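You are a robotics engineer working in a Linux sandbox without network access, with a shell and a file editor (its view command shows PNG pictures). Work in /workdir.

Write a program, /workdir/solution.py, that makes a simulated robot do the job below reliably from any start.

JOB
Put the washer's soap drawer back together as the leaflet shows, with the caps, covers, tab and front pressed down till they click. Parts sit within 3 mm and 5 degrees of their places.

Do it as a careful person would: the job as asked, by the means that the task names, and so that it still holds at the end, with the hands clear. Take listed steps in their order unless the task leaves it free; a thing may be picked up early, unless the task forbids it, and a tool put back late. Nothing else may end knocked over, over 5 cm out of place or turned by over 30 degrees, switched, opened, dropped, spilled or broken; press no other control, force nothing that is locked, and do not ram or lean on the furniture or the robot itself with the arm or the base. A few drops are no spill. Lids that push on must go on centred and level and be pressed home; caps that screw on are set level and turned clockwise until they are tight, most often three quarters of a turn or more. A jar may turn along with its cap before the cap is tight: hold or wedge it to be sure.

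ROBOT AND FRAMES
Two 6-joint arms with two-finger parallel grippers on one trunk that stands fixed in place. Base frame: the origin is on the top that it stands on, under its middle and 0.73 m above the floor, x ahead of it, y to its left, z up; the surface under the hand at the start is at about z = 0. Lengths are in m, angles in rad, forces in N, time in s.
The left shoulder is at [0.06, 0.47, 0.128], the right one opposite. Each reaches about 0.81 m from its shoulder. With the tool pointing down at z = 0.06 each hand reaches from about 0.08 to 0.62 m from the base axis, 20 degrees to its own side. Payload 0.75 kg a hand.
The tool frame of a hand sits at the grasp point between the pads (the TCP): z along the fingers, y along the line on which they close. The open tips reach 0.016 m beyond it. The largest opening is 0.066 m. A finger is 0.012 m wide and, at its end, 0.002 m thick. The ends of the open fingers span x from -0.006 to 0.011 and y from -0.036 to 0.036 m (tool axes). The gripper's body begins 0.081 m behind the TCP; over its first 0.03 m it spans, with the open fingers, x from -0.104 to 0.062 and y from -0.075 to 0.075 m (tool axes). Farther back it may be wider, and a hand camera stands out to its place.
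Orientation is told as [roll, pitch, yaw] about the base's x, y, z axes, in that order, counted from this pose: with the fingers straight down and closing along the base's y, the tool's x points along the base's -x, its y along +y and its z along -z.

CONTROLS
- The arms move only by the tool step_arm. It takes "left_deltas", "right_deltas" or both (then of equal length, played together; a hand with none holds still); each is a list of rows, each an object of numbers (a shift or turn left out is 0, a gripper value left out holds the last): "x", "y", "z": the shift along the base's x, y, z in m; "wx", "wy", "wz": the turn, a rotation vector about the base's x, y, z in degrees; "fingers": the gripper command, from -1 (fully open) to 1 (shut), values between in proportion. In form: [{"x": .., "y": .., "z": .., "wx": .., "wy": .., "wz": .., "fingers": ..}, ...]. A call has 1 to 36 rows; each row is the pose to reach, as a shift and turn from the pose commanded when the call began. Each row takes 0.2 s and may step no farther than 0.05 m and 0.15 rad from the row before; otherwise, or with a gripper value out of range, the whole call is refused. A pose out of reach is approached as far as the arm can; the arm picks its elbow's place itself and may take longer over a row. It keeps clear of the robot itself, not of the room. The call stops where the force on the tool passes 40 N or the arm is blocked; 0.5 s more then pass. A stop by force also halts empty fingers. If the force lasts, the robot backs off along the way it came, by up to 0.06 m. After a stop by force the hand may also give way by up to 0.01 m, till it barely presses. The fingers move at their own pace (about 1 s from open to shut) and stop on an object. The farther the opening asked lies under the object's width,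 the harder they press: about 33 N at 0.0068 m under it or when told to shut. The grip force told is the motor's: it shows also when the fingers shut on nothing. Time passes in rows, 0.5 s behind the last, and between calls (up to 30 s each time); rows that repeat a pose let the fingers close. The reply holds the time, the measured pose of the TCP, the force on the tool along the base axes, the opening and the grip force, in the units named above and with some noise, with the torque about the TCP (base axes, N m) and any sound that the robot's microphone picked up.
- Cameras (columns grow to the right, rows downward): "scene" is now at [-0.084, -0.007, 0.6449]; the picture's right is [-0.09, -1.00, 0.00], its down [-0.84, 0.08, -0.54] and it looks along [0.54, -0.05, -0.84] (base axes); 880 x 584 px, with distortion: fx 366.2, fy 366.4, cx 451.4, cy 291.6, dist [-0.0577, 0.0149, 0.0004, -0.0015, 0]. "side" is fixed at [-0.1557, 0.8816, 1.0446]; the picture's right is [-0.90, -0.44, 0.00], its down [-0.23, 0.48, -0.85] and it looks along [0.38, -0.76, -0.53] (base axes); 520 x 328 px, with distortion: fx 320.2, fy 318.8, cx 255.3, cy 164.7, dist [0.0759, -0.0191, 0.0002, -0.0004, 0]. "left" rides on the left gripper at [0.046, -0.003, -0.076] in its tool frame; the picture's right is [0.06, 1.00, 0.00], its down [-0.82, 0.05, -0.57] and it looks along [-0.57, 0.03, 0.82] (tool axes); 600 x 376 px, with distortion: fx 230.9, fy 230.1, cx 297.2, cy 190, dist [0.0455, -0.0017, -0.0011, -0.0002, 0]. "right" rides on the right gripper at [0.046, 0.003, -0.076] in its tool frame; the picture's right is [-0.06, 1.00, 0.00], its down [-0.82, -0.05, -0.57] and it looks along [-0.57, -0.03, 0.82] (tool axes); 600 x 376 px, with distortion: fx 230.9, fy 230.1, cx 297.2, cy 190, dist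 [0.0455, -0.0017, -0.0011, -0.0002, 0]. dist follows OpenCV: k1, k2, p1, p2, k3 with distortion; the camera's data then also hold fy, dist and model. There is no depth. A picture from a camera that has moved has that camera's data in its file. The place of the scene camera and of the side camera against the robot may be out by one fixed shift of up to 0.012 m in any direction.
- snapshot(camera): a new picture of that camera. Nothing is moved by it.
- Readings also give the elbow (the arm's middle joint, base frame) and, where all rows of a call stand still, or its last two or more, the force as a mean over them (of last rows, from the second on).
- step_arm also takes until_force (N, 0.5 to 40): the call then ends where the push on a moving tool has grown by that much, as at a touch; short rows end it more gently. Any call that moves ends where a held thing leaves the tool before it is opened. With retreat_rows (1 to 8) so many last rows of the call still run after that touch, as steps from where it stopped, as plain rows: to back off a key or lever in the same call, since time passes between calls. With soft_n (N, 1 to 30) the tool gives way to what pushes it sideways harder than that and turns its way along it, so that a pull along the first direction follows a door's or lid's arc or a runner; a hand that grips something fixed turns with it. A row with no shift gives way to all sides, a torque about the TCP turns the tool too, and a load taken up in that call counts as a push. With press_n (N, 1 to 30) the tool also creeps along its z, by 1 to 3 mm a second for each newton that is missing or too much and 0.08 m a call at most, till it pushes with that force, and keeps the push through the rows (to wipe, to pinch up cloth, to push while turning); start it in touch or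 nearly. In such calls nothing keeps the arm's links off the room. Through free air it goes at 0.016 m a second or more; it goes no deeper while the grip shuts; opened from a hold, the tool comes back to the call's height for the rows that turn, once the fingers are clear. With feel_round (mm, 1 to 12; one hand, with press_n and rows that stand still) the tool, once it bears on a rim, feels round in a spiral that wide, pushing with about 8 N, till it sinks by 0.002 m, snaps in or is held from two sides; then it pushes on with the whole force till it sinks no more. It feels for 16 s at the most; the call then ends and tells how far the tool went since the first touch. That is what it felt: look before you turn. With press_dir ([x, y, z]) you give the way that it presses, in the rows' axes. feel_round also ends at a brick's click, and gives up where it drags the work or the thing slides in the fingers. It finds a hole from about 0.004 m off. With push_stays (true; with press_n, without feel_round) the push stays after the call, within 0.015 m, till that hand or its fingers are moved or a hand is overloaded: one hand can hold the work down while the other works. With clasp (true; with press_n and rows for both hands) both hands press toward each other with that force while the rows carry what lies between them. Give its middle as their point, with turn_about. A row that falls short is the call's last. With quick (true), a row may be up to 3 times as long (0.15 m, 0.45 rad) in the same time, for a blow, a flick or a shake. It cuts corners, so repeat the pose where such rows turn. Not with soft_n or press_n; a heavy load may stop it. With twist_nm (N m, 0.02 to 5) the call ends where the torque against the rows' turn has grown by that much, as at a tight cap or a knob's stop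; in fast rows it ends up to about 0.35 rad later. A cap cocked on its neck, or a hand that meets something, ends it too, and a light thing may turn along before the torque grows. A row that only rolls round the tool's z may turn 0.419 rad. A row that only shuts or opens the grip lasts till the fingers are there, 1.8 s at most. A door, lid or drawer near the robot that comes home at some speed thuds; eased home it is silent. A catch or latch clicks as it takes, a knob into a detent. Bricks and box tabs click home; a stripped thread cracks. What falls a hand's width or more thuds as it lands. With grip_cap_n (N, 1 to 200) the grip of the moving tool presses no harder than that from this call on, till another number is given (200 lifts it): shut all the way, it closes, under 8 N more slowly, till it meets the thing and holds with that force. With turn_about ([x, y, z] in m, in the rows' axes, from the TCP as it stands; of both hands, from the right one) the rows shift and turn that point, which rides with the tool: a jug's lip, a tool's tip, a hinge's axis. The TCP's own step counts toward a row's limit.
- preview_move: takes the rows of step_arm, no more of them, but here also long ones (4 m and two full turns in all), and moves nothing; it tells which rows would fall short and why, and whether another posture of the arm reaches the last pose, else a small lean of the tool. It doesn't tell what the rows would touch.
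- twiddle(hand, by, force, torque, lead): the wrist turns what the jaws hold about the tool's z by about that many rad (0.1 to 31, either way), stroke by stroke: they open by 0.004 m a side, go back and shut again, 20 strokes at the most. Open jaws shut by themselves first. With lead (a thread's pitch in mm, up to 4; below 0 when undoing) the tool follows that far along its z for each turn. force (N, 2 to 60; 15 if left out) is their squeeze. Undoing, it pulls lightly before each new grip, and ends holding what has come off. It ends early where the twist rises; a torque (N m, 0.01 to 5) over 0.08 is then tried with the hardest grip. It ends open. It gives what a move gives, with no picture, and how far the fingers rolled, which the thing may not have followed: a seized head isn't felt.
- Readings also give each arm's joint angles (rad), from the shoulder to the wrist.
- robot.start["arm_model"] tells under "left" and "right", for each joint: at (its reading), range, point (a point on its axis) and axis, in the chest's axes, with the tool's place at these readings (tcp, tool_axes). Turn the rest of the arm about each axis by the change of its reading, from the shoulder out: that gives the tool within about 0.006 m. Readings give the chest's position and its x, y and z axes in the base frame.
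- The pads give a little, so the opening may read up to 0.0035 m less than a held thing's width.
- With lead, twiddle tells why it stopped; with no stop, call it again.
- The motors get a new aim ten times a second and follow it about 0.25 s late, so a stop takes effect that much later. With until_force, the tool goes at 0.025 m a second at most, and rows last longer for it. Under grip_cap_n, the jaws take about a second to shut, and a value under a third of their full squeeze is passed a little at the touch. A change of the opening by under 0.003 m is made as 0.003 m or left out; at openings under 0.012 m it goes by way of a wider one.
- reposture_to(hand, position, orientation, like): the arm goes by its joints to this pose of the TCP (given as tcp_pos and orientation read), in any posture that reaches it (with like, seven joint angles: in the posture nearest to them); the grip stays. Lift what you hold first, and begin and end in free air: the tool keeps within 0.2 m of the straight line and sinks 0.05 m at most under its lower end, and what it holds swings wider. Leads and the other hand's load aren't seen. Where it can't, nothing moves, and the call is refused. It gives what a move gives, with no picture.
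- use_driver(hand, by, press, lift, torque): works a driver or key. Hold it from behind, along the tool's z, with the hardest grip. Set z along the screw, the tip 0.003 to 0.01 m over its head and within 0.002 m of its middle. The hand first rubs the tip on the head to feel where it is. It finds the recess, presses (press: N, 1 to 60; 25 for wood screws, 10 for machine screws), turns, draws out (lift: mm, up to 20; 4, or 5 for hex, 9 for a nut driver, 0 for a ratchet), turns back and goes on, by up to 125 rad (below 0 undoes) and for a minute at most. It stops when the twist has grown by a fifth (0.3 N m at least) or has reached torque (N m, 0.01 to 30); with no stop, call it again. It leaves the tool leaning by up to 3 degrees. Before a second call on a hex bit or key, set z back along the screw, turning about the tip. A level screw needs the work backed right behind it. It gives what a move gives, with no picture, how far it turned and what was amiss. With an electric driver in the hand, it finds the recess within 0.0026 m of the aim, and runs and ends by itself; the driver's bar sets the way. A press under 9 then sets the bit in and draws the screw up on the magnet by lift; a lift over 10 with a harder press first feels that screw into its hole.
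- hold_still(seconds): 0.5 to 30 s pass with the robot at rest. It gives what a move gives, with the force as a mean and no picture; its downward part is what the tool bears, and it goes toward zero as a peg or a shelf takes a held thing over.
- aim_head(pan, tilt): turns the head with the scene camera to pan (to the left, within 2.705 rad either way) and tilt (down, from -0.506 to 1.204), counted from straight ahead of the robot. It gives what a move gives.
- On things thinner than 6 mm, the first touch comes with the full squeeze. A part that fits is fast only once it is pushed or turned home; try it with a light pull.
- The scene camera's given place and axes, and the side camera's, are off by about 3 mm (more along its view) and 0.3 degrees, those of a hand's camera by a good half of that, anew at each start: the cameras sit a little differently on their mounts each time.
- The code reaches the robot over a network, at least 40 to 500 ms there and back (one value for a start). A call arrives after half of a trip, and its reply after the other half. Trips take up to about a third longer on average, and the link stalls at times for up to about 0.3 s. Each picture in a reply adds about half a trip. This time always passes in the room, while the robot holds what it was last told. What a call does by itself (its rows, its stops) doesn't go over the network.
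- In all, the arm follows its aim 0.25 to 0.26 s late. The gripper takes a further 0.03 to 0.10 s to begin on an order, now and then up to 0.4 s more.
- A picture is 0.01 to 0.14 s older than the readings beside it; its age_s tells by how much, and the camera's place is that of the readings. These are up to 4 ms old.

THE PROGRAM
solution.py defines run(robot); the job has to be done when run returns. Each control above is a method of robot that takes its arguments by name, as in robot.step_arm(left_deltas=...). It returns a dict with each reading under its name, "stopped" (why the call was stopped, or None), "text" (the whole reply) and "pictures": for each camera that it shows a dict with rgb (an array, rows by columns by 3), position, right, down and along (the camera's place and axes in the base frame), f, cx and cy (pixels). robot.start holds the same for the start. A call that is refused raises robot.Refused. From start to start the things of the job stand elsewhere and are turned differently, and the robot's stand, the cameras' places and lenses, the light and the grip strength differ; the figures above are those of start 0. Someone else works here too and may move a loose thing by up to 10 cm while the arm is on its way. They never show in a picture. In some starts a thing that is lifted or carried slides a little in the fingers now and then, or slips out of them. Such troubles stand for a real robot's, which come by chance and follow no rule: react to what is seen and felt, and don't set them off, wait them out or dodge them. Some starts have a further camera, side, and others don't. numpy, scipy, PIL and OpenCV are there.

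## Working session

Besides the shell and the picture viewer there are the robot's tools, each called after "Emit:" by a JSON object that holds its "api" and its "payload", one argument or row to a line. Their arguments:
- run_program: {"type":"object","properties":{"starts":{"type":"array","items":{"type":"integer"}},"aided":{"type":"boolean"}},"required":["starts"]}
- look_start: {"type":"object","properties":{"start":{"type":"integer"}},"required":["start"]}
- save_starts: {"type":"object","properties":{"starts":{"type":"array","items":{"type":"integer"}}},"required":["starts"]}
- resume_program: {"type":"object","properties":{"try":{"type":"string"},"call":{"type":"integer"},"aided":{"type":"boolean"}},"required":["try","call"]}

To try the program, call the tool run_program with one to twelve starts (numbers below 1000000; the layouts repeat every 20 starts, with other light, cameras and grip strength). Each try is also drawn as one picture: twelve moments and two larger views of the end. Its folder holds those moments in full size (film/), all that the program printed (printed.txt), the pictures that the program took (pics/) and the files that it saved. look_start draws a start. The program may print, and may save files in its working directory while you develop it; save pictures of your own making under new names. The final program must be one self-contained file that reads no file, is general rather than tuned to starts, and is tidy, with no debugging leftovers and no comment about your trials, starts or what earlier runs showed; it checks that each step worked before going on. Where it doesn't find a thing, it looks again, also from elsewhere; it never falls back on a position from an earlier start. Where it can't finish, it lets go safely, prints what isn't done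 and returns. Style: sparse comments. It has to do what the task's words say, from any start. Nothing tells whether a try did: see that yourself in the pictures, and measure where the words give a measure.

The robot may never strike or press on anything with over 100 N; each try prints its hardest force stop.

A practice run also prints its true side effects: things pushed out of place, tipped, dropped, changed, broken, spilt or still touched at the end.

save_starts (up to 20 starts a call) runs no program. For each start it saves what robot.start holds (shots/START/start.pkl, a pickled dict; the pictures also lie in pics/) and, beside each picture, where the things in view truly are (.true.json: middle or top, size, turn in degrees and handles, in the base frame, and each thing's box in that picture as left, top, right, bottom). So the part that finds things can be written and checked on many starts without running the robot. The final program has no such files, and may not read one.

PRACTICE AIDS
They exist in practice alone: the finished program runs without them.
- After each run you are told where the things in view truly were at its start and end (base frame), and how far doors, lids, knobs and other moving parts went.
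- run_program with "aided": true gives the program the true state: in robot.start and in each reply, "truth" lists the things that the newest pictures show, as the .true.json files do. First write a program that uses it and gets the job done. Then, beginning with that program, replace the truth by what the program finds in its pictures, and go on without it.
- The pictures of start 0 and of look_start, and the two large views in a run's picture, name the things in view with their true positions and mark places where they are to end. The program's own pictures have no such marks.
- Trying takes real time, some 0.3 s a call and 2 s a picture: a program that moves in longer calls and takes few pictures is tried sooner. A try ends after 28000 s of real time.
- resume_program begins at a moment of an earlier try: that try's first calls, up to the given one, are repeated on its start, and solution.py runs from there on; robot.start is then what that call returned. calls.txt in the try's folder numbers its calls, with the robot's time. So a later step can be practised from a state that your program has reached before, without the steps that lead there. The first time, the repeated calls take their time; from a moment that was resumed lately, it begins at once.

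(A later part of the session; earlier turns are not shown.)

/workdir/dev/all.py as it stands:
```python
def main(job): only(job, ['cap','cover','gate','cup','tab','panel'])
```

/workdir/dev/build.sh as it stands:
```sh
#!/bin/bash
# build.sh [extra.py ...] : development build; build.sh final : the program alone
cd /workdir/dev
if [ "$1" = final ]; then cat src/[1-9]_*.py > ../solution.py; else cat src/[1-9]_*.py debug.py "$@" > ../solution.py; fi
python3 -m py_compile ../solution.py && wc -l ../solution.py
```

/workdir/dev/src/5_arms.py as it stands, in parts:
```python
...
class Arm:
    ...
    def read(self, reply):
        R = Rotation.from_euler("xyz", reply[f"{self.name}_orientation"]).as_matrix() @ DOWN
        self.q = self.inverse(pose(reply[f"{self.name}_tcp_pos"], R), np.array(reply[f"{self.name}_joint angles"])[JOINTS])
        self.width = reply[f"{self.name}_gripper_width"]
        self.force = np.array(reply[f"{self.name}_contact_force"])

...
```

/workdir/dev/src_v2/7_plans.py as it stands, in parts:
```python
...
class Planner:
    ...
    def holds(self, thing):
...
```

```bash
        """The other things whose places are known, except those that sit in it."""
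        return [t for t in self.things if t.T is not None and t is not thing and not (t.home and thing in (self.tub, t.host))]

    def screens(self, thing):
        return [(t.shape, t.place()) for t in self.around(thing)]
''')
sub(f,'''    def reset(self, thing, T, shift, angle):
        thing.T, thing.holder = T, None
''','''    def reset(self, thing, T, shift, angle, holder=None):
        thing.T, thing.holder = T, holder
''')
sub(f,'''        """Hands a thing's pose over to a hand, to its host, or back to the base frame."""''','''        """Hands a thing's pose over to a hand, or back to the base frame."""''')
sub(f,'''            thing.last_seen, thing.T = thing.middle(), None
''','''            thing.last_seen, thing.T, thing.inspected = thing.middle(), None, False

    def accept(self, thing):
        """Notes that a part is home, where it hides some of its hosts."""
        thing.home, host, at = True, thing.host, thing.seat[:3, 3]
        while host:
            host.looks = host.looks.with_solid(thing.shape, at)
            host, at = host.host, at + host.seat[:3, 3]
''')
between(f,'        view.T, T, others = eye.camera()','        tub = thing is self.tub','''        view.T, T, others = eye.camera(), thing.place(), self.screens(thing)
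        H, S = self.expect(eye, thing)
        found, jumped = fit(view, thing.looks, T, S, others), False
        if thing.holder is None or thing.holder in self.arms:
            jump = self.doubt(thing, T, *((3, 7) if thing.holder else ((5, 5, 1), (1, 1, 4))))
            wide = fit(view, thing.looks, T, S + jump, others)
            if wide.support > 1.1 * found.support + 1:
                found, jumped = wide, True
''')
between(f,'    def find(self, eye','    def arm_gap(','''    def find(self, eye, view, thing, within=None):
        """Searches a view for a thing, however it lies; within a distance of its last place, or all over the table."""
        view.T, near, shape, others = eye.camera(), thing.middle(), thing.looks, self.screens(thing)
        rivals = [t for t in self.around(thing) if not shape.hue or shape.hue == t.shape.hue or t is self.leaflet]

        def allowed(P):
            ok = (P[:, 0] > 0.04) & (P[:, 0] < 0.72) & (abs(P[:, 1]) < 0.6) & (norm((P - near)[:, :2]) < (within or 9))
            for rival in rivals:
                Q = apply(inv(rival.place()), P) - rival.shape.centre
                if rival is self.leaflet:
                    Q[:, 0] = np.minimum(Q[:, 0], 0)
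                ok &= (abs(Q) - rival.shape.size / 2).max(1) > 0.004
            return ok

        def over_tub(P):
            return allowed(P) & (abs(apply(inv(self.tub.T), P))[:, :2] < (0.13, 0.11)).all(1)

        rests = sorted([*thing.stands, *thing.lies], key=lambda R: -R[2, 2])
        rounds = [(rests[:1], 0.005, allowed), (rests[1:], 0.005, allowed)] + [(rests, 0.062, over_tub)] * bool(thing.host)
        best = Fit(None)
        for turns, level, where in rounds:
            for T in search(view, shape, turns, level, where):
                doubt = self.doubt(thing, T, 4, (6, 6, 5) if T[2, 2] < 0.99 or level > 0.01 else (2, 2, 5))
                found = fit(view, shape, T, doubt, others)
                found.score = max(found.score, 0) * found.share ** 3
                if found.score > best.score and allowed(apply(found.T, [shape.centre]))[0]:
                    best = found
            if best.share > 0.85 and (eye is self.head or turns is not rounds[0][0]) and (len(turns) > 1 or not thing.round):
                break
        if best.share < GOOD:
            return False
        if thing is self.tub:
            foot = view.on_plane(view.pixels(apply(best.T, 0.05 * Z)), 0.05)[0] * (1, 1, 0)
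            self.reset(thing, pose(foot, turn(yaw_of(best.T) * Z)), (20, 20, 0.3), (0.05, 0.05, 3))
        else:
            self.reset(thing, best.T, (8, 8, 4), (3, 3, 5))
        thing.inspected, thing.top_known = eye is not self.head, not thing.round
        self.track(eye, view, thing)
        return True

    def check_top(self, view, cap):
        """Tells a cap's shut end from its open one, if the view shows either well."""
        T, radius, height = cap.place(), cap.shape.rods[0, 2], cap.shape.rods[0, 4]
        eye, a = apply(inv(T), view.T[:3, 3]), np.linspace(0, 2 * np.pi, 24, endpoint=False)
        end = height * Z * (eye[2] > height / 2)
        rings = np.array([0.15, 0.35, 0.72])[:, None, None] * radius * np.c_[np.cos(a), np.sin(a), 0 * a]
        uv = view.pixels(apply(T, end + rings))
        if abs(unit(eye - end)[2]) > 0.6 and view.sees(uv).all():
            shade = view.sample(uv).mean(2)
            hollow = shade[:2].mean() < 0.85 * np.median(shade[2])
            if hollow == end.any():
                self.rename(cap, T @ pose(height * Z, turn(np.pi * Y)))
            cap.top_known = True

    def clearance(self, P, *but):
        """The least distance of points from the things that stand about, if it is small."""
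        least = 0.06
        for thing in self.things:
            if thing.T is not None and thing.holder not in self.arms and thing not in but:
                Q = apply(inv(thing.place()), P)
                Q = Q[(abs(Q - thing.shape.centre) - thing.shape.size / 2).max(1) < least]
                least = min(least, thing.shape.distance(Q).min()) if len(Q) else least
        return least

''')
EOF
cat > 7_plans.py <<'EOF'
# ---------------------------------------------------------------- plans

GAP = 0.006  # between a finger and the thing that it is about to grip
SPARE = [(0.17, -0.015), (0.17, -0.09), (0.17, 0.06), (0.15, -0.16), (0.15, 0.13), (0.13, -0.23), (0.13, 0.2)]


def ways_to_hold(thing):
    """The thing's poses in the tool's frame, with their widths and costs."""
    ways = []
    for (point, axis, width, cost), side, tilt in itertools.product(thing.grips, (1, -1)[thing.round:], range(-176, 180, 8)):
        y = side * axis
        z = turn(tilt * DEG * y) @ -Z
        R = np.c_[np.cross(y, z), y, z]
        for shallow in (0, 0.003):
            tool = backed(pose(point - R @ PAD, R), shallow)
            if thing.shape.distance(apply(tool, np.vstack(hand_solids(width + 0.004)))).min() > 0.001:
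                ways.append((inv(tool), width, cost + shallow / 0.002))
    return ways


class Move:
    """An arm takes a thing at pose start, holds it at pose hold in its tool frame, and brings it to goal."""

    def __init__(self, arm, hold, width, start, goal, seats):
        self.arm, self.hold, self.width, self.start, self.goal, self.seats = arm, hold, width, start, goal, seats


class Planner:
    def __init__(self, world):
        self.world, self.holds, self.misses = world, {}, []

    @staticmethod
    def strain(arm, T):
        """How awkward tool poses are."""
        (yaw, ahead), stretch = arm.heading(T), arm.stretch(T)
        cost = (lean(T) / (20 * DEG)) ** 2 + 0.4 * ((yaw - ahead) / (90 * DEG)) ** 2 + 0.4 * (stretch > 0.57)
        return np.where((lean(T) < 62 * DEG) & (0.22 < stretch) & (stretch < REACH) & (abs(yaw - ahead) < 2.8), cost, np.inf)

    def fits(self, arm, T, width, floor, rise, thing, margin=0.0015):
        """Whether the arm has room with its tool at T and on its way there, and can rise from there."""
        hand = np.vstack(hand_solids(width))
        if apply(T, hand)[:, 2].min() < floor + margin or arm.stretch(shifted(T, rise * Z)) > REACH:
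            return False
        if any(self.world.clearance(apply(backed(T, back), hand), thing) < margin for back in (0, 0.015, 0.03)):
            return False
        return self.world.clearance(arm.links(T), thing) > LINK and arm.can_reach(T) and arm.can_reach(shifted(T, rise * Z))

    def spare_places(self, thing, R):
        """Free places for a thing turned by R on the table before the tub."""
        for spot in SPARE:
            T = pose((*spot, 0) - R @ thing.shape.centre, R)
            T = shifted(T, -thing.lowest(T) * Z)
            P = apply(T, thing.shape.points[::3])
            if self.world.clearance(P, thing) > 0.02 and norm(P[:, :2]).min() > 0.085:
                yield T

    def plan(self, thing):
        """The first of the easiest moves that bring a thing to its seat, if need be by way of rests on the table."""
        arms, held = self.world.arms, thing.holder
        if thing not in self.holds:
            self.holds[thing] = ways_to_hold(thing)
        holds = [(thing.T, held.width + 0.001, 0)] * bool(held) + self.holds[thing]
        turns = [turn(yaw * DEG * Z) @ R for R in thing.stands for yaw in range(0, 45 if thing.round and R[2, 2] > 0.9 else 360, 45)]
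        rests = [T for R in turns for T in itertools.islice(self.spare_places(thing, R), 2)]
        stances = np.array([thing.spun(T) for T in [thing.place()] + rests + [thing.goal()]])
        tools = stances[:, None] @ np.array([inv(hold[0]) for hold in holds])[:, None]
        cost = np.stack([self.strain(arm, tools) for arm in arms], 1)  # by stance, arm, hold and spin
        checked, last = np.zeros(cost.shape, bool), len(stances) - 1
        for miss in self.misses:
            cost[0] += 3 * (abs(tools[0] - miss) * (1, 1, 1, 15) < 0.3).all((-2, -1))
        if held:
            cost[0], checked[0] = np.inf, True
            cost[0, arms.index(held), 0, 0] = 0
        ends = np.arange(last + 1) == last if thing.top_known else np.r_[False, stances[1:-1, 0, 2, 2] > 0.9, False]

        def holds_up(n, a, h, s):
            if not checked[n, a, h, s]:
                T, checked[n, a, h, s] = stances[n, s], True
                rise = max(thing.travel + 0.012, 0.08 - T[2, 3]) if n == last else 0.04
                margin = -0.001 if held and h == 0 else 0.0015
                if not self.fits(arms[a], tools[n, h, s], min(holds[h][1] + 2 * GAP, OPEN), thing.lowest(T), rise, thing, margin):
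                    cost[n, a, h, s] = np.inf
            return np.isfinite(cost[n, a, h, s])

        while True:
            path = cheapest_path(cost, np.array([hold[2] for hold in holds]) + 1.5, ends)
            if not path:
                raise Trouble(f"no hand can bring the {thing.name} from where it is to its place")
            if all([holds_up(*grasp) for grasp in path]):
                (_, a, h, s), (n, _, _, t) = path[:2]
                return Move(arms[a], *holds[h][:2], stances[0, s], stances[n, t], n == last)

    def viewpoints(self, arm, point, distances, cost):
        """Tool poses from which the hand's camera looks at a point, best first; cost rates yaw, tilt and distance."""
        options = itertools.product(np.arange(-180, 180, 15) * DEG, np.arange(0, 50, 12) * DEG, distances)
        for yaw, tilt, distance in sorted(options, key=lambda option: cost(*option)):
            T = pointing((0, 0, 0), yaw, tilt)
            T = shifted(T, point - apply(T, arm.mount[:3, 3] + distance * turn(-19 * DEG * Y) @ Z))
            if arm.stretch(T) < 0.575 and apply(T, HAND)[:, 2].min() > 0.06 and self.room(arm, T, HAND) > 0.025:
                if arm.can_reach(T):
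                    yield T

    def over(self, arm, point, distance, yaw=0.0, tilt=0.0):
        return next(self.viewpoints(arm, point, distance + np.array([0, 0.03, 0.06, 0.1]),
                                    lambda y, t, d: 1 - np.cos(y - yaw) + 3 * (t - tilt) ** 2 + 6 * d), None)

    def beside(self, arm, point, worker_poses):
        """The way to a view across that of the working hand."""
        across = self.world.other(arm).heading(worker_poses[0])[0]
        views = self.viewpoints(arm, point, (0.15, 0.175, 0.2, 0.23, 0.27),
                                lambda y, t, d: 2 * np.cos(y - across) ** 2 + 4 * (t - 0.6) ** 2 + 12 * d)
        views = (T for T in views if all(self.world.arm_gap(arm, T, other) > 0.022 for other in worker_poses))
        return next(filter(None, (self.route(arm, T, OPEN) for T in itertools.islice(views, 25))), None)

    def fingertip(self, thing):
        """The arm and tool pose that put shut fingers on a part's button from above."""
        options = []
        for arm, yaw, tilt in itertools.product(self.world.arms, range(-180, 180, 15), (0, 8, 16, 24)):
            T = pointing((0, 0, 0), yaw * DEG, tilt * DEG)
            T = shifted(T, apply(thing.place(), thing.button) - apply(T, TIP))
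            options.append((self.strain(arm, T) + tilt / 8, len(options), arm, T))
        for _, _, arm, T in sorted(options):
            if self.fits(arm, shifted(T, 0.003 * Z), 0, 0, 0.025, thing):
                return arm, T
        raise Trouble("no hand has room to press")

    def room(self, arm, T, load):
        """How far the arm and the points load of its tool keep from all things, and above the mats."""
        P = apply(T, load)
        return min(self.world.clearance(P), P[:, 2].min() - 0.018, self.world.clearance(arm.links(T)) - LINK + 0.015)

    def route(self, arm, B, width):
        """Poses that lead to B, rising as far as is needed to clear all things; None if there is no such way."""
        A, load = arm.tool(), np.vstack(hand_solids(width))
        if arm.held:
            load = np.vstack([load, apply(arm.held.T, arm.held.shape.points[::5])])
        gap = min(0.015, self.world.arm_gap(arm, A) - 0.005)
        low, high = sorted((A[2, 3], B[2, 3]))
        least = 0.125 if not arm.held and norm(A[:2, 3] - B[:2, 3]) > 0.06 else 0
        for top in np.r_[max(low, least), np.arange(max(high, least), 0.36, 0.015)]:
            up, over = (shifted(T, max(top - T[2, 3], 0) * Z) for T in (A, B))
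            n = int(norm(A[:3, 3] - B[:3, 3]) / 0.012 + abs(arm.heading(A)[0] - arm.heading(B)[0]) / 0.12) + 3
            if all(self.room(arm, T, load) > 0.012 for T in arm.between(up, over, np.linspace(0, 1, n))):
                legs = [(P, Q) for P, Q in ((A, up), (up, over), (over, B)) if abs(P - Q).max() > 1e-6]
                poses = [T for P, Q in legs for T in arm.line(P, Q, 0.025 if Q is B and P[2, 3] > B[2, 3] else 0.04)]
                return poses + [B] * (not poses) if all(self.world.arm_gap(arm, T) > gap for T in poses) else None


def cheapest_path(cost, hold_cost, ends):
    """The grasps (stance, arm, hold, spin), taking and leaving in turn, that lead from stance 0 to one of the ends."""
    least, to_go = cost.min(3), np.where(ends, 0, np.inf)
    for _ in range(5):
        arriving = least + to_go[:, None, None]
        arriving[0] = np.inf
        leaving = 0.5 * least + hold_cost + arriving.min(0)
        to_go = np.where(ends, 0, leaving.min((1, 2)))
    path, here = [], 0
    while np.isfinite(to_go[0]) and not ends[here]:
        a, h = np.unravel_index(leaving[here].argmin(), leaving[here].shape)
        there = arriving[:, a, h].argmin()
        path += [(n, a, h, cost[n, a, h].argmin()) for n in (here, there)]
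        here = there
    return path


EOF
cat > 8_job.py <<'EOF'
# ---------------------------------------------------------------- the job

class Job:
    def __init__(self, robot):
        self.robot, self.world = robot, World(robot)
        self.planner, self.arms, self.tub = Planner(self.world), self.world.arms, self.world.tub
        self.mishaps, self.gaze = (Trouble, robot.Refused), None

    def travel(self, arm, T, width=None):
        other, span = self.world.other(arm), max(width or 0, arm.width)
        poses = self.planner.route(arm, T, span)
        if not poses and not other.held and T is not arm.rest:
            self.park(other)
            poses = self.planner.route(arm, T, span)
        if not poses:
            raise Trouble(f"the {arm.name} hand finds no way")
        arm.follow(poses, width)

    def park(self, *arms):
        away = [arm for arm in arms if norm(arm.tool()[:3, 3] - arm.rest[:3, 3]) > 0.03]
        for arm in sorted(away, key=lambda a: not self.planner.route(a, a.rest, a.width)):
            self.travel(arm, arm.rest)

    def head_views(self):
        for gaze in ((-0.1, 0.95), (0.35, 1.05), (-0.55, 1.05)):
            if gaze != self.gaze:
                self.gaze = gaze
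                self.robot.aim_head(pan=gaze[0], tilt=gaze[1])
            yield self.world.snap(self.world.head)

    def overview(self):
        """Looks from the head where the tub and the loose things are now."""
        world, head = self.world, self.world.head
        self.park(*self.arms)
        for view in self.head_views():
            if self.tub.T is not None and world.track(head, view, self.tub) or world.find(head, view, self.tub):
                break
        else:
            raise Trouble("the tub is not in sight")
        loose = sorted((t for t in world.things[1:] if not t.holder), key=lambda t: (t is not world.leaflet, not t.shape.hue))
        lost = [t for t in loose if t.T is None or not world.track(head, view, t)]
        for thing in lost:
            world.forget(thing)
        for thing in lost:
            world.find(head, view, thing)

    def survey(self):
        """Finds all things, then learns each arm's errors from views of the tub."""
        for arm in self.arms:
            arm.move(arm.rest, OPEN)
        self.overview()
        for arm in self.arms:
            for yaw, tilt in ((50, 12), (0, 12), (85, 36)):
                T = self.planner.over(arm, apply(self.tub.T, (-0.03, 0, 0.05)), 0.2, -arm.side * yaw * DEG, tilt * DEG)
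                if T is not None:
                    self.travel(arm, T)
                    if not self.world.look(arm, [self.tub]):
                        self.overview()
            self.park(arm)

    def inspect(self, thing, spot, yaw=0, distance=0.16):
        """Searches for a thing with a hand's camera above a spot."""
        world = self.world
        for arm in sorted(self.arms, key=lambda a: norm(spot - a.shoulder)):
            T = self.planner.over(arm, spot, distance, arm.side * yaw * DEG)
            if T is not None:
                self.travel(arm, T, OPEN)
                view, thing.last_seen = world.snap(arm), spot
                world.track(arm, view, self.tub)
                world.forget(thing)
                return world.find(arm, view, thing, distance)
        return False

    def locate(self, thing):
        """Finds how a thing lies: near its last place, else from the head, else with the hands all over the table."""
        world = self.world
        if any(self.inspect(thing, thing.middle(), yaw) for yaw in (0, -80)):
            return
        self.overview()
        for view in self.head_views():
            if world.find(world.head, view, thing) and self.inspect(thing, thing.middle()):
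                return
        for x, y in itertools.product((0.42, 0.2), (-0.35, -0.1, 0.15)):
            if self.inspect(thing, np.array([x, y, 0]), 0, 0.24) and self.inspect(thing, thing.middle()):
                return
        raise Trouble(f"the {thing.name} is not in sight")

    def approach(self, thing):
        """Plans a move and brings its hand before the thing, until the hand's camera bears the plan out."""
        world = self.world
        for _ in range(5):
            if not thing.inspected:
                self.locate(thing)
            move = self.planner.plan(thing)
            arm, before = move.arm, backed(move.start @ inv(move.hold), 0.055)
            world.rename(thing, move.start)
            self.travel(arm, arm.between(before, before, [1])[0], OPEN)
            view, settled = world.snap(arm), thing.top_known
            if not world.track(arm, view, thing):
                world.forget(thing)
                self.overview()
                continue
            if not settled:
                world.check_top(view, thing)
            if thing.is_near(thing.place(), move.start, 12, 10) and settled == thing.top_known:
                world.rename(thing, thing.spun_like(thing.place(), move.start))
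                return move
        raise Trouble(f"the {thing.name} could not be made out")

    def pick(self, thing, move):
        world, arm = self.world, move.arm
        before = backed(thing.place() @ inv(move.hold), 0.024)
        self.planner.misses.append(thing.place() @ inv(move.hold))
        arm.move(before, move.width + 2 * GAP, 0.02)
        arm.settle(before, 0.0015)
        if not world.look(arm, [thing]):
            raise Trouble(f"the {thing.name} is gone")
        grasp = thing.place() @ inv(move.hold)
        if norm(backed(grasp, 0.024)[:3, 3] - arm.tool()[:3, 3]) > 0.003:
            arm.settle(backed(grasp, 0.024), 0.0015)
        arm.slide(apply(grasp, PAD) - apply(arm.tool(), PAD))
        arm.check_free()
        arm.settle(grasp, 0.0014)
        arm.set_fingers(0)
        if not -0.0045 < arm.width - move.width < 0.003:
            raise Trouble(f"the hand missed the {thing.name}")
        self.planner.misses.pop()
        world.rebase(thing, arm)
        world.loosen(thing, 0.7, 1.5)
        arm.slipped = arm.clicked = False
        arm.slide(0.04 * Z)

    def check_hold(self, thing):
        """Looks how a thing sits in the fingers, as it may have slid."""
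        arm = thing.holder
        if arm.slipped or arm.width < 0.005:
            raise Trouble(f"the {thing.name} has slipped out")
        view = self.world.snap(arm)
        for _ in range(3):
            if self.world.track(arm, view, thing):
                return True
            self.world.loosen(thing, 3, 8)
        return False

    def let_go(self, thing):
        arm = thing.holder
        self.world.rebase(thing, None)
        self.world.loosen(thing, 1, 2)
        arm.ease()
        arm.set_fingers(min(arm.width + 2 * GAP, OPEN))
        arm.draw_back(-0.045 * arm.tool()[:3, 2])

    def set_down(self, thing, goal):
        world, arm = self.world, thing.holder
        self.travel(arm, shifted(goal @ inv(thing.T), 0.03 * Z))
        self.check_hold(thing)
        arm.move(shifted(goal @ inv(thing.T), 0.01 * Z), step=0.015)
        arm.lower(thing.lowest(thing.place()) + 0.01, 4)
        self.let_go(thing)
        T = pose(thing.T[:3, 3], righting(thing.T[:3, :3] @ goal[2, :3], Z) @ thing.T[:3, :3])
        world.reset(thing, shifted(T, -thing.lowest(T) * Z), (2, 2, 0.3), (0.3, 0.3, 3))

    def put_away(self, thing):
        """Lays a thing on the table just as it is held."""
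        self.set_down(thing, next(self.planner.spare_places(thing, thing.place()[:3, :3]), thing.place()))
        self.world.forget(thing)

    def line_up(self, thing, move):
        """Looks at a held part and the tub with both hands' cameras."""
        world, arm = self.world, move.arm
        world.loosen(self.tub, (0.2, 0.2, 0), (0, 0, 0.1))
        things = list(dict.fromkeys([self.tub, thing.host, thing]))
        seen = [t for eye in (world.other(arm), arm) for t in world.look(eye, things)]
        if self.tub not in seen:
            self.back_off()
            self.overview()
            raise Trouble("the tub had been moved")
        if thing not in seen or not thing.is_near(thing.T, move.hold, 4, 7):
            raise Trouble(f"the {thing.name} has slid in the fingers")

    def insert(self, thing, move):
        """Lines a held part up over its seat, lowers it and presses it home."""
        world, arm, watcher = self.world, move.arm, self.world.other(move.arm)
        spin = thing.spun_like(np.eye(4), inv(thing.goal()) @ move.goal)

        def tool_at(height):
            return thing.goal() @ pose(height * Z) @ spin @ inv(thing.T)

        def height():
            return (inv(thing.goal()) @ thing.place())[2, 3]

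        near, foot = thing.travel + 0.007, thing.T[:3, 3]
        self.travel(arm, tool_at(max(near + 0.005, 0.07 - thing.goal()[2, 3])))
        way = self.planner.beside(watcher, apply(thing.goal(), (near + 0.01) * Z), (arm.tool(), tool_at(0)))
        if way:
            watcher.follow(way, OPEN)
        self.line_up(thing, move)
        for _ in range(3):
            aim = tool_at(near)
            arm.settle(aim, 0.0012, foot, -Z)
            self.line_up(thing, move)
            if norm(apply(aim, foot) - apply(tool_at(near), foot)) < 0.0015:
                break
        arm.settle(tool_at(thing.travel + 0.003), 0.0005, foot, -Z)
        arm.clicked = False
        arm.lower(height() + 0.005, 7)
        if thing.button is not None and height() < 0.5 * thing.travel:
            arm.lower(height() - 0.002, 12)
        if abs(height()) > 0.004 and not arm.clicked:
            raise Trouble(f"the {thing.name} did not go in")
        if thing.button is not None:
            arm.press(33)
        self.let_go(thing)
        world.reset(thing, thing.seat @ spin, (0.7, 0.7, 0.4), (0.3, 0.3, 0.8), thing.host)
        self.confirm(thing, arm)

    def press(self, thing):
        """Presses a part down with shut fingers, and tells whether it clicked."""
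        arm, T = self.planner.fingertip(thing)
        self.travel(arm, shifted(T, 0.02 * Z), 0)
        arm.settle(shifted(T, 0.005 * Z), 0.001, TIP, -Z)
        arm.clicked = False
        arm.lower(0.012, 7)
        arm.press(35)
        arm.draw_back(0.04 * Z)
        return arm.clicked

    def confirm(self, thing, arm):
        """Checks that a part has clicked, or is seen to sit in its place."""
        world = self.world
        if thing.button is not None:
            home = arm.clicked or self.press(thing)
        else:
            seen = [t for eye in (world.other(arm), arm) for t in world.look(eye, [self.tub, thing])]
            home = thing in seen and thing.is_near(thing.place(), thing.goal(), 3, 5)
        if not home:
            raise Trouble(f"the {thing.name} does not sit right")
        world.accept(thing)

    def back_off(self):
        """Frees the hands after a mishap."""
        for arm in self.arms:
            if arm.held and (arm.slipped or arm.width < 0.005):
                self.world.forget(arm.held)
            T, hand = arm.tool(), np.vstack(hand_solids(arm.width))
            if arm.held:
                arm.draw_back(max(0.085 - arm.held.lowest(arm.held.place()), 0.005) * Z)
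            elif self.planner.room(arm, T, hand) < 0.012:
                if arm.width > 0.003:
                    arm.set_fingers(min(arm.width + GAP, OPEN))
                arm.draw_back(-0.05 * T[:3, 2])

    def carry(self, thing):
        """Takes a held thing one move nearer to its place."""
        if not self.check_hold(thing):
            return self.put_away(thing)
        try:
            move = self.planner.plan(thing)
        except Trouble:
            return self.put_away(thing)
        if move.seats:
            self.insert(thing, move)
        else:
            self.set_down(thing, move.goal)

    def fit_part(self, thing):
        self.planner.misses, failure = [], Trouble(f"the {thing.name} could not be brought to its place")
        for attempt in range(14):
            try:
                if not attempt:
                    self.overview()
                if thing.holder not in self.arms:
                    self.pick(thing, self.approach(thing))
                self.carry(thing)
                if thing.home:
                    return
            except self.mishaps as mishap:
                failure = mishap
                self.back_off()
                if thing.holder not in self.arms:
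                    self.world.forget(thing)
        raise failure

    def finish(self):
        """Lets go of everything and takes the hands clear."""
        for _ in range(3):
            try:
                for arm in self.arms:
                    if arm.held:
                        self.put_away(arm.held)
                return self.park(*self.arms)
            except self.mishaps:
                self.back_off()

    def run(self):
        try:
            self.survey()
            for thing in self.world.parts:
                self.fit_part(thing)
        except self.mishaps as mishap:
            print(f"Stopped: {mishap}.")
        self.finish()
        undone = [thing.name for thing in self.world.parts if not thing.home]
        print(f"Not fitted: {', '.join(undone)}." if undone else "The soap drawer is together.")


def run(robot):
    Job(robot).run()
EOF
cd ..; python3 - <<'EOF'
s=open('debug.py').read()
s=s.replace("'long': 'long', 'short': 'short', 'softener': 'softener', 'bleach': 'bleach', 'right': 'gate', 'left': 'gate'}","'short': 'short', 'right': 'gate', 'left': 'gate'}")
s=s.replace("if KEY[thing.name.split()[0]] in t['name']]","if KEY.get(thing.name.split()[0], 'long' if 'cap' in thing.name else thing.name) in t['name']]")
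s=s.replace("""    a, b = FITS[-2:]
""","""    a, b = FITS[0], FITS[-1]
""")
s=s.replace("wrap(World, 'track', after_track)","wrap(World, 'track', after_track, lambda *a: FITS.clear())")
s=s.replace("f'cost {m.cost:.1f} pick","'held' if thing.holder else '', f'cost {lean(b)/DEG:.0f} pick")
s=s.replace("('pick', 'set_down', 'insert', 'press', 'locate', 'confirm')","('pick', 'set_down', 'insert', 'press', 'inspect', 'confirm', 'put_away')")
s=s.replace("wrap(Trouble,","""wrap(Job, 'overview', before=lambda j: say('OVERVIEW'))
wrap(World, 'accept', lambda r, w, t: say('HOME', t.name))
wrap(World, 'check_top', lambda r, w, v, t: say('NOTE top', t.top_known, f'{t.place()[2,2]:.1f}'))
wrap(Arm, 'press', lambda r, arm, most: say('    press', arm.name, len(LOG['calls']) - N0[0], [np.array(c[2][arm.name + '_contact_force']) for c in LOG['calls'][-3:-1] if c[0] == 'step_arm'], state(arm)), mark)
wrap(Trouble,""")
s=s.replace("""            except Trouble:
                say('GAVE UP', thing.name); print('GAVE UP', thing.name)
                if thing.holder in job.arms: return
    job.park(*job.arms)""","""            except job.mishaps:
                say('GAVE UP', thing.name); print('GAVE UP', thing.name); job.finish()
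    job.finish()""")
s=s.replace("wrap(Trouble, '__init__', lambda r, s, *a: say('TROUBLE', *a))","wrap(Trouble, '__init__', lambda r, s, *a: 'could not be brought' in a[0] or say('TROUBLE', *a))")
open('debug.py','w').write(s)
s=open('t11.py').read()
s=s[:s.index("      for t in w.parts:")]+"""      for t in w.parts:
        if t.T is None: continue
        for k in range(5):
            try: m=job.planner.plan(t)
            except Trouble: break
            t.T=m.goal; t.top_known=True
            if m.seats:
                hov=shifted(m.goal,(t.travel+.01)*Z)@inv(m.hold); o=w.other(m.arm); q=m.arm.q; m.arm.q=m.arm.joints_for(hov,m.arm.at)
                V=job.planner.beside(o,apply(m.goal,(0,0,t.travel+.018)),(hov,m.goal@inv(m.hold))); m.arm.q=q
                print('   watcher',V and (V[-1][:3,3]*1000,round(o.heading(V[-1])[0]/DEG),round(lean(V[-1])/DEG)))
                break
    print('cpu',time.process_time())
"""
open('t11.py','w').write(s)
s=open('sumry.py').read()
s=s.replace("""p=re.match(r'PLAN (.*) (left|right) (seat|table) cost (\\S+)',s)""","""p=re.match(r'PLAN (.*) (left|right) (seat|table) (?:held)? cost (\\S+)',s)
            if 'held' not in s: continue""").replace("float(p[4])>1.5","float(p[4])>12").replace("'LOCATE',","'PUT_AWAY','PRESS',")
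open('sumry.py','w').write(s)
EOF
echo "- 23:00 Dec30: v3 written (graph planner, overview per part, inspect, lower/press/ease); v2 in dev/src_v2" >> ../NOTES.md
python3 t11.py 7 plan 2>&1 | cut -c1-170
```

```text
START 7
[1 0s]   track scene tub ok 1454/0.89/407 1453/0.89/406  [370.1 -65.4  29. ] err [-4.9 -0.4 -0. ]
[2 0s]   find FAILED scene leaflet
[2 0s]   track scene bleach cap ok 55/1.00/14 55/1.00/14  at [290.7 246.9  25.7] up 1.00 yaw 45 err [-1.3  1.9 -3.3]
[2 0s]   track scene softener cap ok 55/1.00/14 55/1.00/14  at [290.5 186.6  25.4] up 1.00 yaw -45 err [-1.5  1.6 -3.6]
[2 0s]   track scene softener cover ok 181/0.97/52 182/0.98/52  at [403.3 136.5  21.1] up 1.00 yaw -0 err [-1.7 -0.5  0.1]
[2 0s]   track scene bleach cover ok 200/0.97/56 200/0.98/56  at [405.1 233.8  19.4] up 1.00 yaw 0 err [ 0.1  0.8 -1.6]
[2 0s]   track scene right gate ok 79/0.82/21 80/0.83/21  at [ 344.1 -385.7   39.9] up 1.00 yaw -1 err [-1.9 -5.7 -4.1]
[2 0s]   track scene left gate ok 79/0.82/21 77/0.82/21  at [ 391.1 -385.7   41. ] up 1.00 yaw 180 err [-1.9 -5.7 -3. ]
[2 0s]   track scene release tab ok 55/0.71/16 56/0.73/16  at [ 283.2 -383.8   21.5] up 1.00 yaw -3 err [-4.8 -3.8 -2.5]
[2 0s]   track scene short cap ok 52/1.00/16 52/1.00/16   err [-2.7  1.  -2.2]
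[2 0s]   track scene liquid cup ok 226/0.86/68 226/0.86/68  at [ 322.2 -267.8   42.2] up 1.00 yaw 0 err [-2.8 -2.8 -2.8]
[2 0s]   track scene front panel ok 206/0.88/52 206/0.88/52  at [ 450.7 -327.6   47.3] up 1.00 yaw -1 err [-3.3 -2.6 -1.7]
Traceback (most recent call last):
  File "/workdir/dev/t11.py", line 21, in <module>
    try: m=job.planner.plan(t)
           ~~~~~~~~~~~~~~~~^^^
  File "<string>", line 1576, in g
  File "<string>", line 1125, in plan
AttributeError: 'NoneType' object has no attribute 'width'
```

```bash
cd /workdir/dev; python3 - <<'EOF'
f='src/7_plans.py'; s=open(f).read()
s=s.replace("holds = [(thing.T, held.width + 0.001, 0)] * bool(held) + self.holds[thing]","holds = ([(thing.T, held.width + 0.001, 0)] if held else []) + self.holds[thing]")
open(f,'w').write(s)
EOF
python3 t11.py 7,4,8 plan 2>&1 | grep -v "track scene" | cut -c1-170
```

```text
START 7
[2 0s]   find FAILED scene leaflet
[2 0s] PLAN bleach cap left table  cost 0 pick yaw -45 lean 0; goal yaw -75 lean 0 cpu 36
[2 0s] PLAN bleach cap right seat  cost 0 pick yaw 75 lean 0; goal yaw 45 lean 0 cpu 36
   watcher (array([254. ,  24.6, 133. ]), -45, 48)
[2 0s] PLAN softener cap left table  cost 0 pick yaw -45 lean 0; goal yaw -75 lean 0 cpu 37
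[2 0s] PLAN softener cap right seat  cost 0 pick yaw 75 lean 0; goal yaw 45 lean 0 cpu 37
   watcher (array([283.7, -35.9, 133. ]), -45, 48)
[2 0s] PLAN softener cover left table  cost 0 pick yaw -0 lean 2; goal yaw -45 lean 0 cpu 37
[2 0s] PLAN softener cover right seat  cost 0 pick yaw -45 lean 0; goal yaw -0 lean 0 cpu 37
   watcher (array([335.2,  -0.9, 150. ]), -90, 48)
[2 0s] PLAN bleach cover left table  cost 0 pick yaw 0 lean 2; goal yaw -45 lean 0 cpu 37
[2 0s] PLAN bleach cover right seat  cost 0 pick yaw -45 lean 0; goal yaw -0 lean 0 cpu 37
   watcher (array([320.5,  59.6, 150. ]), -90, 48)
[2 0s] PLAN right gate right seat  cost 0 pick yaw 89 lean 3; goal yaw 90 lean 0 cpu 38
   watcher (array([344.2, -61.8, 150. ]), -30, 48)
[2 0s] PLAN left gate right seat  cost 24 pick yaw 90 lean 24; goal yaw 90 lean 24 cpu 38
   watcher (array([303.8,  -2.9, 150. ]), 0, 48)
[2 0s] PLAN liquid cup right seat  cost 8 pick yaw 0 lean 7; goal yaw -0 lean 8 cpu 38
   watcher (array([292.1,  98.9, 174.3]), -75, 36)
[2 0s] PLAN release tab right seat  cost 8 pick yaw -3 lean 8; goal yaw -0 lean 8 cpu 39
   watcher (array([440.8,  59. , 147. ]), -90, 48)
[2 0s] PLAN short cap left table  cost 0 pick yaw -52 lean 0; goal yaw -75 lean 0 cpu 39
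[2 0s] PLAN short cap right seat  cost 0 pick yaw 75 lean 0; goal yaw 60 lean 0 cpu 39
   watcher (array([198.5,  59.8, 130. ]), -30, 48)
[2 0s] PLAN front panel right seat  cost 0 pick yaw 89 lean 1; goal yaw 90 lean 0 cpu 40
   watcher (array([367.5,  47.7, 129.7]), -135, 48)
cpu 40.01828017
START 4
[4 0s]   find FAILED scene leaflet
[4 0s] PLAN bleach cap left table  cost 0 pick yaw -45 lean 0; goal yaw -75 lean 0 cpu 78
[4 0s] PLAN bleach cap right seat  cost 0 pick yaw 75 lean 0; goal yaw 45 lean 0 cpu 78
   watcher (array([250.8,  27.3, 133. ]), -45, 48)
[4 0s] PLAN softener cap left table  cost 2 pick yaw -14 lean 3; goal yaw -90 lean 2 cpu 78
[4 0s] PLAN softener cap right table  cost 32 pick yaw 90 lean 58; goal yaw 60 lean 32 cpu 78
[4 0s] PLAN softener cap right seat  cost 0 pick yaw 75 lean 0; goal yaw 45 lean 0 cpu 78
   watcher (array([280.9, -33.1, 133. ]), -45, 48)
[4 0s] PLAN softener cover left table  cost 0 pick yaw 0 lean 2; goal yaw -45 lean 0 cpu 79
[4 0s] PLAN softener cover right seat  cost 0 pick yaw -45 lean 0; goal yaw 0 lean 0 cpu 79
   watcher (array([332.3,   1.7, 150. ]), -90, 48)
[4 0s] PLAN bleach cover left table  cost 0 pick yaw 0 lean 2; goal yaw -45 lean 0 cpu 79
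[4 0s] PLAN bleach cover right seat  cost 0 pick yaw -45 lean 0; goal yaw 0 lean 0 cpu 79
   watcher (array([317.3,  62.1, 150. ]), -90, 48)
[4 0s] PLAN right gate right seat  cost 0 pick yaw 90 lean 4; goal yaw 90 lean 0 cpu 80
   watcher (array([341.3, -58.5, 150. ]), -30, 48)
[4 0s] PLAN left gate right seat  cost 24 pick yaw 92 lean 24; goal yaw 90 lean 24 cpu 80
   watcher (array([300.2,   0.3, 150.1]), 0, 48)
[4 0s] PLAN liquid cup right seat  cost 8 pick yaw 0 lean 7; goal yaw 0 lean 8 cpu 80
   watcher (array([288.6, 101.3, 174.4]), -75, 36)
[4 0s] PLAN release tab right seat  cost 8 pick yaw 0 lean 8; goal yaw 0 lean 8 cpu 81
   watcher (array([437.6,  62.1, 147. ]), -90, 48)
[4 0s] PLAN short cap left table  cost 0 pick yaw -60 lean 0; goal yaw -75 lean 0 cpu 81
[4 0s] PLAN short cap right seat  cost 0 pick yaw 75 lean 0; goal yaw 60 lean 0 cpu 81
   watcher (array([194.9,  62.2, 130. ]), -30, 48)
[4 0s] PLAN front panel right seat  cost 0 pick yaw 90 lean 1; goal yaw 90 lean 0 cpu 82
   watcher (array([364.3,  49.7, 129.7]), -135, 48)
cpu 82.019679764
START 8
[6 0s]   find FAILED scene leaflet
[6 0s] PLAN bleach cap left table  cost 0 pick yaw -53 lean 1; goal yaw -75 lean 0 cpu 187
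[6 0s] PLAN bleach cap right seat  cost 0 pick yaw 75 lean 0; goal yaw 45 lean 0 cpu 187
   watcher (array([252.9,  13.4, 133.3]), -45, 48)
[6 0s] PLAN softener cap left table  cost 0 pick yaw -53 lean 0; goal yaw -75 lean 0 cpu 188
[6 0s] PLAN softener cap right seat  cost 0 pick yaw 75 lean 0; goal yaw 45 lean 0 cpu 188
   watcher (array([282.5, -47.2, 133.3]), -45, 48)
[6 0s] PLAN softener cover left table  cost 0 pick yaw -0 lean 2; goal yaw -45 lean 0 cpu 188
[6 0s] PLAN softener cover right seat  cost 0 pick yaw -45 lean 0; goal yaw -0 lean 0 cpu 188
   watcher (array([365.7, -17.6, 150.3]), -105, 48)
[6 0s] PLAN bleach cover left table  cost 0 pick yaw -0 lean 2; goal yaw -45 lean 0 cpu 188
[6 0s] PLAN bleach cover right seat  cost 0 pick yaw -45 lean 0; goal yaw -0 lean 0 cpu 188
   watcher (array([351.2,  43. , 150.3]), -105, 48)
[6 0s] PLAN right gate right seat  cost 0 pick yaw 88 lean 3; goal yaw 90 lean 0 cpu 189
   watcher (array([294.2, -93.3, 166. ]), -15, 48)
[6 0s] PLAN left gate right seat  cost 16 pick yaw 89 lean 16; goal yaw 90 lean 16 cpu 189
   watcher (array([307.7,  18.2, 150.4]), -15, 48)
[6 0s] PLAN liquid cup right seat  cost 8 pick yaw -0 lean 8; goal yaw -0 lean 8 cpu 189
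   watcher (array([291.1,  87.3, 174.5]), -75, 36)
[6 0s] PLAN release tab right seat  cost 0 pick yaw -4 lean 2; goal yaw -0 lean 0 cpu 190
   watcher (array([439.5,  46.9, 147.4]), -90, 48)
[6 0s] PLAN short cap left table  cost 0 pick yaw -60 lean 0; goal yaw -75 lean 0 cpu 190
[6 0s] PLAN short cap right seat  cost 0 pick yaw 75 lean 0; goal yaw 60 lean 0 cpu 190
   watcher (array([197.6,  48.9, 130.3]), -30, 48)
[6 0s] PLAN front panel right seat  cost 0 pick yaw -79 lean 37; goal yaw 90 lean 0 cpu 191
   watcher (array([365.7,  36.1, 130. ]), -135, 48)
cpu 191.1647484
```

```bash
cd /workdir/dev; ./build.sh all.py
```

```text
1631 ../solution.py
```

Emit:
{"api": "run_program", "payload": {
  "starts": [2,4,7,8],
  "aided": true
}}

```text
start 2: the program ran to its end; ended at 2318 s after 778 calls; force stops 0; side effects: none; picture: runs/013_start2/film.png
truly, at the start (base frame, m): soap drawer tub middle [0.375, -0.065, 0.029], turned -90.0 degrees; flow gate middle [0.393, -0.38, 0.044], turned -90.0 degrees; flow gate middle [0.346, -0.38, 0.044], turned -90.0 degrees; liquid soap cup middle [0.325, -0.265, 0.045], turned -90.0 degrees; long siphon cap middle [0.292, 0.245, 0.029], turned -90.0 degrees; bleach cover middle [0.405, 0.233, 0.021], turned -90.0 degrees; long siphon cap middle [0.292, 0.185, 0.029], turned -90.0 degrees; softener cover middle [0.405, 0.137, 0.021], turned -90.0 degrees; short siphon cap middle [0.292, 0.125, 0.026], turned -90.0 degrees; release tab middle [0.288, -0.38, 0.024], turned -90.0 degrees; drawer front panel middle [0.454, -0.325, 0.049], turned -90.0 degrees; small drying mat middle [0.37, 0.185, 0.004], turned -90.0 degrees; ribbed drying mat middle [0.37, -0.325, 0.012], turned -90.0 degrees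; soap drawer leaflet middle [0.619, -0.005, 0.133], turned -94.0 degrees
truly, at the end (base frame, m): soap drawer tub middle [0.376, -0.071, 0.029], turned -90.0 degrees; flow gate middle [0.457, -0.132, 0.04], turned -91.0 degrees; flow gate middle [0.435, -0.011, 0.04], turned -90.0 degrees; liquid soap cup middle [0.325, -0.01, 0.041], turned -90.0 degrees; long siphon cap middle [0.377, -0.131, 0.027], turned -158.0 degrees; bleach cover middle [0.324, -0.07, 0.064], turned -90.0 degrees; long siphon cap middle [0.347, -0.071, 0.027], turned -141.0 degrees; softener cover middle [0.339, -0.131, 0.064], turned -90.0 degrees; short siphon cap middle [0.313, -0.01, 0.028], turned -96.0 degrees; release tab middle [0.444, -0.071, 0.055], turned -91.0 degrees; drawer front panel middle [0.177, 0.039, 0.041], turned -93.0 degrees; ribbed drying mat middle [0.395, -0.332, 0.012], turned -93.0 degrees; small drying mat middle [0.37, 0.185, 0.004], turned -90.0 degrees
GAVE UP front panel

start 4: the program ran to its end; ended at 2481 s after 766 calls; force stops 0; side effects: none; picture: runs/013_start4/film.png
truly, at the start (base frame, m): soap drawer tub middle [0.375, -0.065, 0.029], turned -90.0 degrees; flow gate middle [0.393, -0.38, 0.044], turned -90.0 degrees; flow gate middle [0.346, -0.38, 0.044], turned -90.0 degrees; liquid soap cup middle [0.325, -0.265, 0.045], turned -90.0 degrees; long siphon cap middle [0.301, 0.234, 0.018], turned -16.0 degrees; bleach cover middle [0.405, 0.233, 0.021], turned -90.0 degrees; long siphon cap middle [0.292, 0.185, 0.029], turned -90.0 degrees; softener cover middle [0.405, 0.137, 0.021], turned -90.0 degrees; short siphon cap middle [0.292, 0.125, 0.026], turned -90.0 degrees; release tab middle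 [0.288, -0.38, 0.024], turned -90.0 degrees; drawer front panel middle [0.454, -0.325, 0.049], turned -90.0 degrees; ribbed drying mat middle [0.37, -0.325, 0.012], turned -90.0 degrees; small drying mat middle [0.37, 0.185, 0.004], turned -90.0 degrees; soap drawer leaflet middle [0.627, -0.089, 0.133], turned -87.0 degrees
truly, at the end (base frame, m): soap drawer tub middle [0.374, -0.068, 0.029], turned -91.0 degrees; flow gate middle [0.455, -0.129, 0.04], turned -91.0 degrees; flow gate middle [0.433, -0.008, 0.04], turned -91.0 degrees; liquid soap cup middle [0.322, -0.007, 0.041], turned -90.0 degrees; long siphon cap middle [0.375, -0.128, 0.027], turned 34.0 degrees; bleach cover middle [0.322, -0.067, 0.064], turned -91.0 degrees; long siphon cap middle [0.345, -0.067, 0.027], turned -131.0 degrees; softener cover middle [0.405, 0.137, 0.021], turned -90.0 degrees; short siphon cap middle [0.31, -0.007, 0.028], turned -86.0 degrees; release tab middle [0.442, -0.068, 0.055], turned -91.0 degrees; drawer front panel middle [0.173, -0.014, 0.041], turned -91.0 degrees; ribbed drying mat middle [0.349, -0.33, 0.012], turned -92.0 degrees; small drying mat middle [0.37, 0.185, 0.004], turned -90.0 degrees
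GAVE UP softener cover
GAVE UP front panel

start 7: the program ran to its end; ended at 1117 s after 584 calls; force stops 0; side effects: none; picture: runs/013_start7/film.png
truly, at the start (base frame, m): soap drawer tub middle [0.375, -0.065, 0.029], turned -90.0 degrees; flow gate middle [0.393, -0.38, 0.044], turned -90.0 degrees; flow gate middle [0.346, -0.38, 0.044], turned -90.0 degrees; liquid soap cup middle [0.325, -0.265, 0.045], turned -90.0 degrees; long siphon cap middle [0.292, 0.245, 0.029], turned -90.0 degrees; bleach cover middle [0.405, 0.233, 0.021], turned -90.0 degrees; long siphon cap middle [0.292, 0.185, 0.029], turned -90.0 degrees; softener cover middle [0.405, 0.137, 0.021], turned -90.0 degrees; short siphon cap middle [0.292, 0.125, 0.026], turned -90.0 degrees; release tab middle [0.288, -0.38, 0.024], turned -90.0 degrees; drawer front panel middle [0.454, -0.325, 0.049], turned -90.0 degrees; small drying mat middle [0.37, 0.185, 0.004], turned -90.0 degrees; ribbed drying mat middle [0.37, -0.325, 0.012], turned -90.0 degrees; soap drawer leaflet middle [0.618, -0.081, 0.133], turned -91.0 degrees
truly, at the end (base frame, m): soap drawer tub middle [0.377, -0.072, 0.029], turned -90.0 degrees; flow gate middle [0.457, -0.133, 0.04], turned -90.0 degrees; flow gate middle [0.436, -0.012, 0.04], turned -90.0 degrees; liquid soap cup middle [0.325, -0.011, 0.041], turned -91.0 degrees; long siphon cap middle [0.377, -0.132, 0.027], turned -159.0 degrees; bleach cover middle [0.325, -0.072, 0.064], turned -90.0 degrees; long siphon cap middle [0.348, -0.072, 0.027], turned -136.0 degrees; softener cover middle [0.405, 0.137, 0.021], turned -90.0 degrees; short siphon cap middle [0.313, -0.011, 0.028], turned -83.0 degrees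; release tab middle [0.445, -0.072, 0.055], turned -90.0 degrees; drawer front panel middle [0.172, -0.002, 0.041], turned -91.0 degrees; ribbed drying mat middle [0.35, -0.33, 0.012], turned -92.0 degrees; small drying mat middle [0.37, 0.185, 0.004], turned -90.0 degrees
GAVE UP softener cover
GAVE UP front panel

start 8: the program ran to its end; ended at 1310 s after 580 calls; force stops 0; side effects: none; picture: runs/013_start8/film.png
truly, at the start (base frame, m): soap drawer tub middle [0.375, -0.065, 0.029], turned -90.0 degrees; flow gate middle [0.393, -0.38, 0.044], turned -90.0 degrees; flow gate middle [0.346, -0.38, 0.044], turned -90.0 degrees; liquid soap cup middle [0.325, -0.265, 0.045], turned -90.0 degrees; long siphon cap middle [0.292, 0.245, 0.029], turned -90.0 degrees; bleach cover middle [0.405, 0.233, 0.021], turned -90.0 degrees; long siphon cap middle [0.292, 0.185, 0.029], turned -90.0 degrees; softener cover middle [0.405, 0.137, 0.021], turned -90.0 degrees; short siphon cap middle [0.292, 0.125, 0.026], turned -90.0 degrees; release tab middle [0.288, -0.38, 0.024], turned -90.0 degrees; drawer front panel middle [0.519, -0.277, 0.036], turned 105.0 degrees; small drying mat middle [0.37, 0.185, 0.004], turned -90.0 degrees; ribbed drying mat middle [0.37, -0.325, 0.012], turned -90.0 degrees; soap drawer leaflet middle [0.636, -0.065, 0.133], turned -90.0 degrees
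truly, at the end (base frame, m): soap drawer tub middle [0.383, -0.069, 0.029], turned -90.0 degrees; flow gate middle [0.441, -0.01, 0.04], turned -90.0 degrees; flow gate middle [0.463, -0.13, 0.04], turned -90.0 degrees; liquid soap cup middle [0.33, -0.008, 0.041], turned -90.0 degrees; long siphon cap middle [0.353, -0.069, 0.027], turned -153.0 degrees; bleach cover middle [0.33, -0.069, 0.064], turned -90.0 degrees; long siphon cap middle [0.383, -0.13, 0.027], turned -144.0 degrees; softener cover middle [0.405, 0.137, 0.021], turned -90.0 degrees; short siphon cap middle [0.292, 0.125, 0.026], turned -90.0 degrees; release tab middle [0.45, -0.07, 0.055], turned -90.0 degrees; drawer front panel middle [0.262, -0.068, 0.043], turned -90.0 degrees; ribbed drying mat middle [0.356, -0.328, 0.012], turned -92.0 degrees; small drying mat middle [0.37, 0.185, 0.004], turned -90.0 degrees
GAVE UP softener cover
GAVE UP liquid cup
GAVE UP short cap
```

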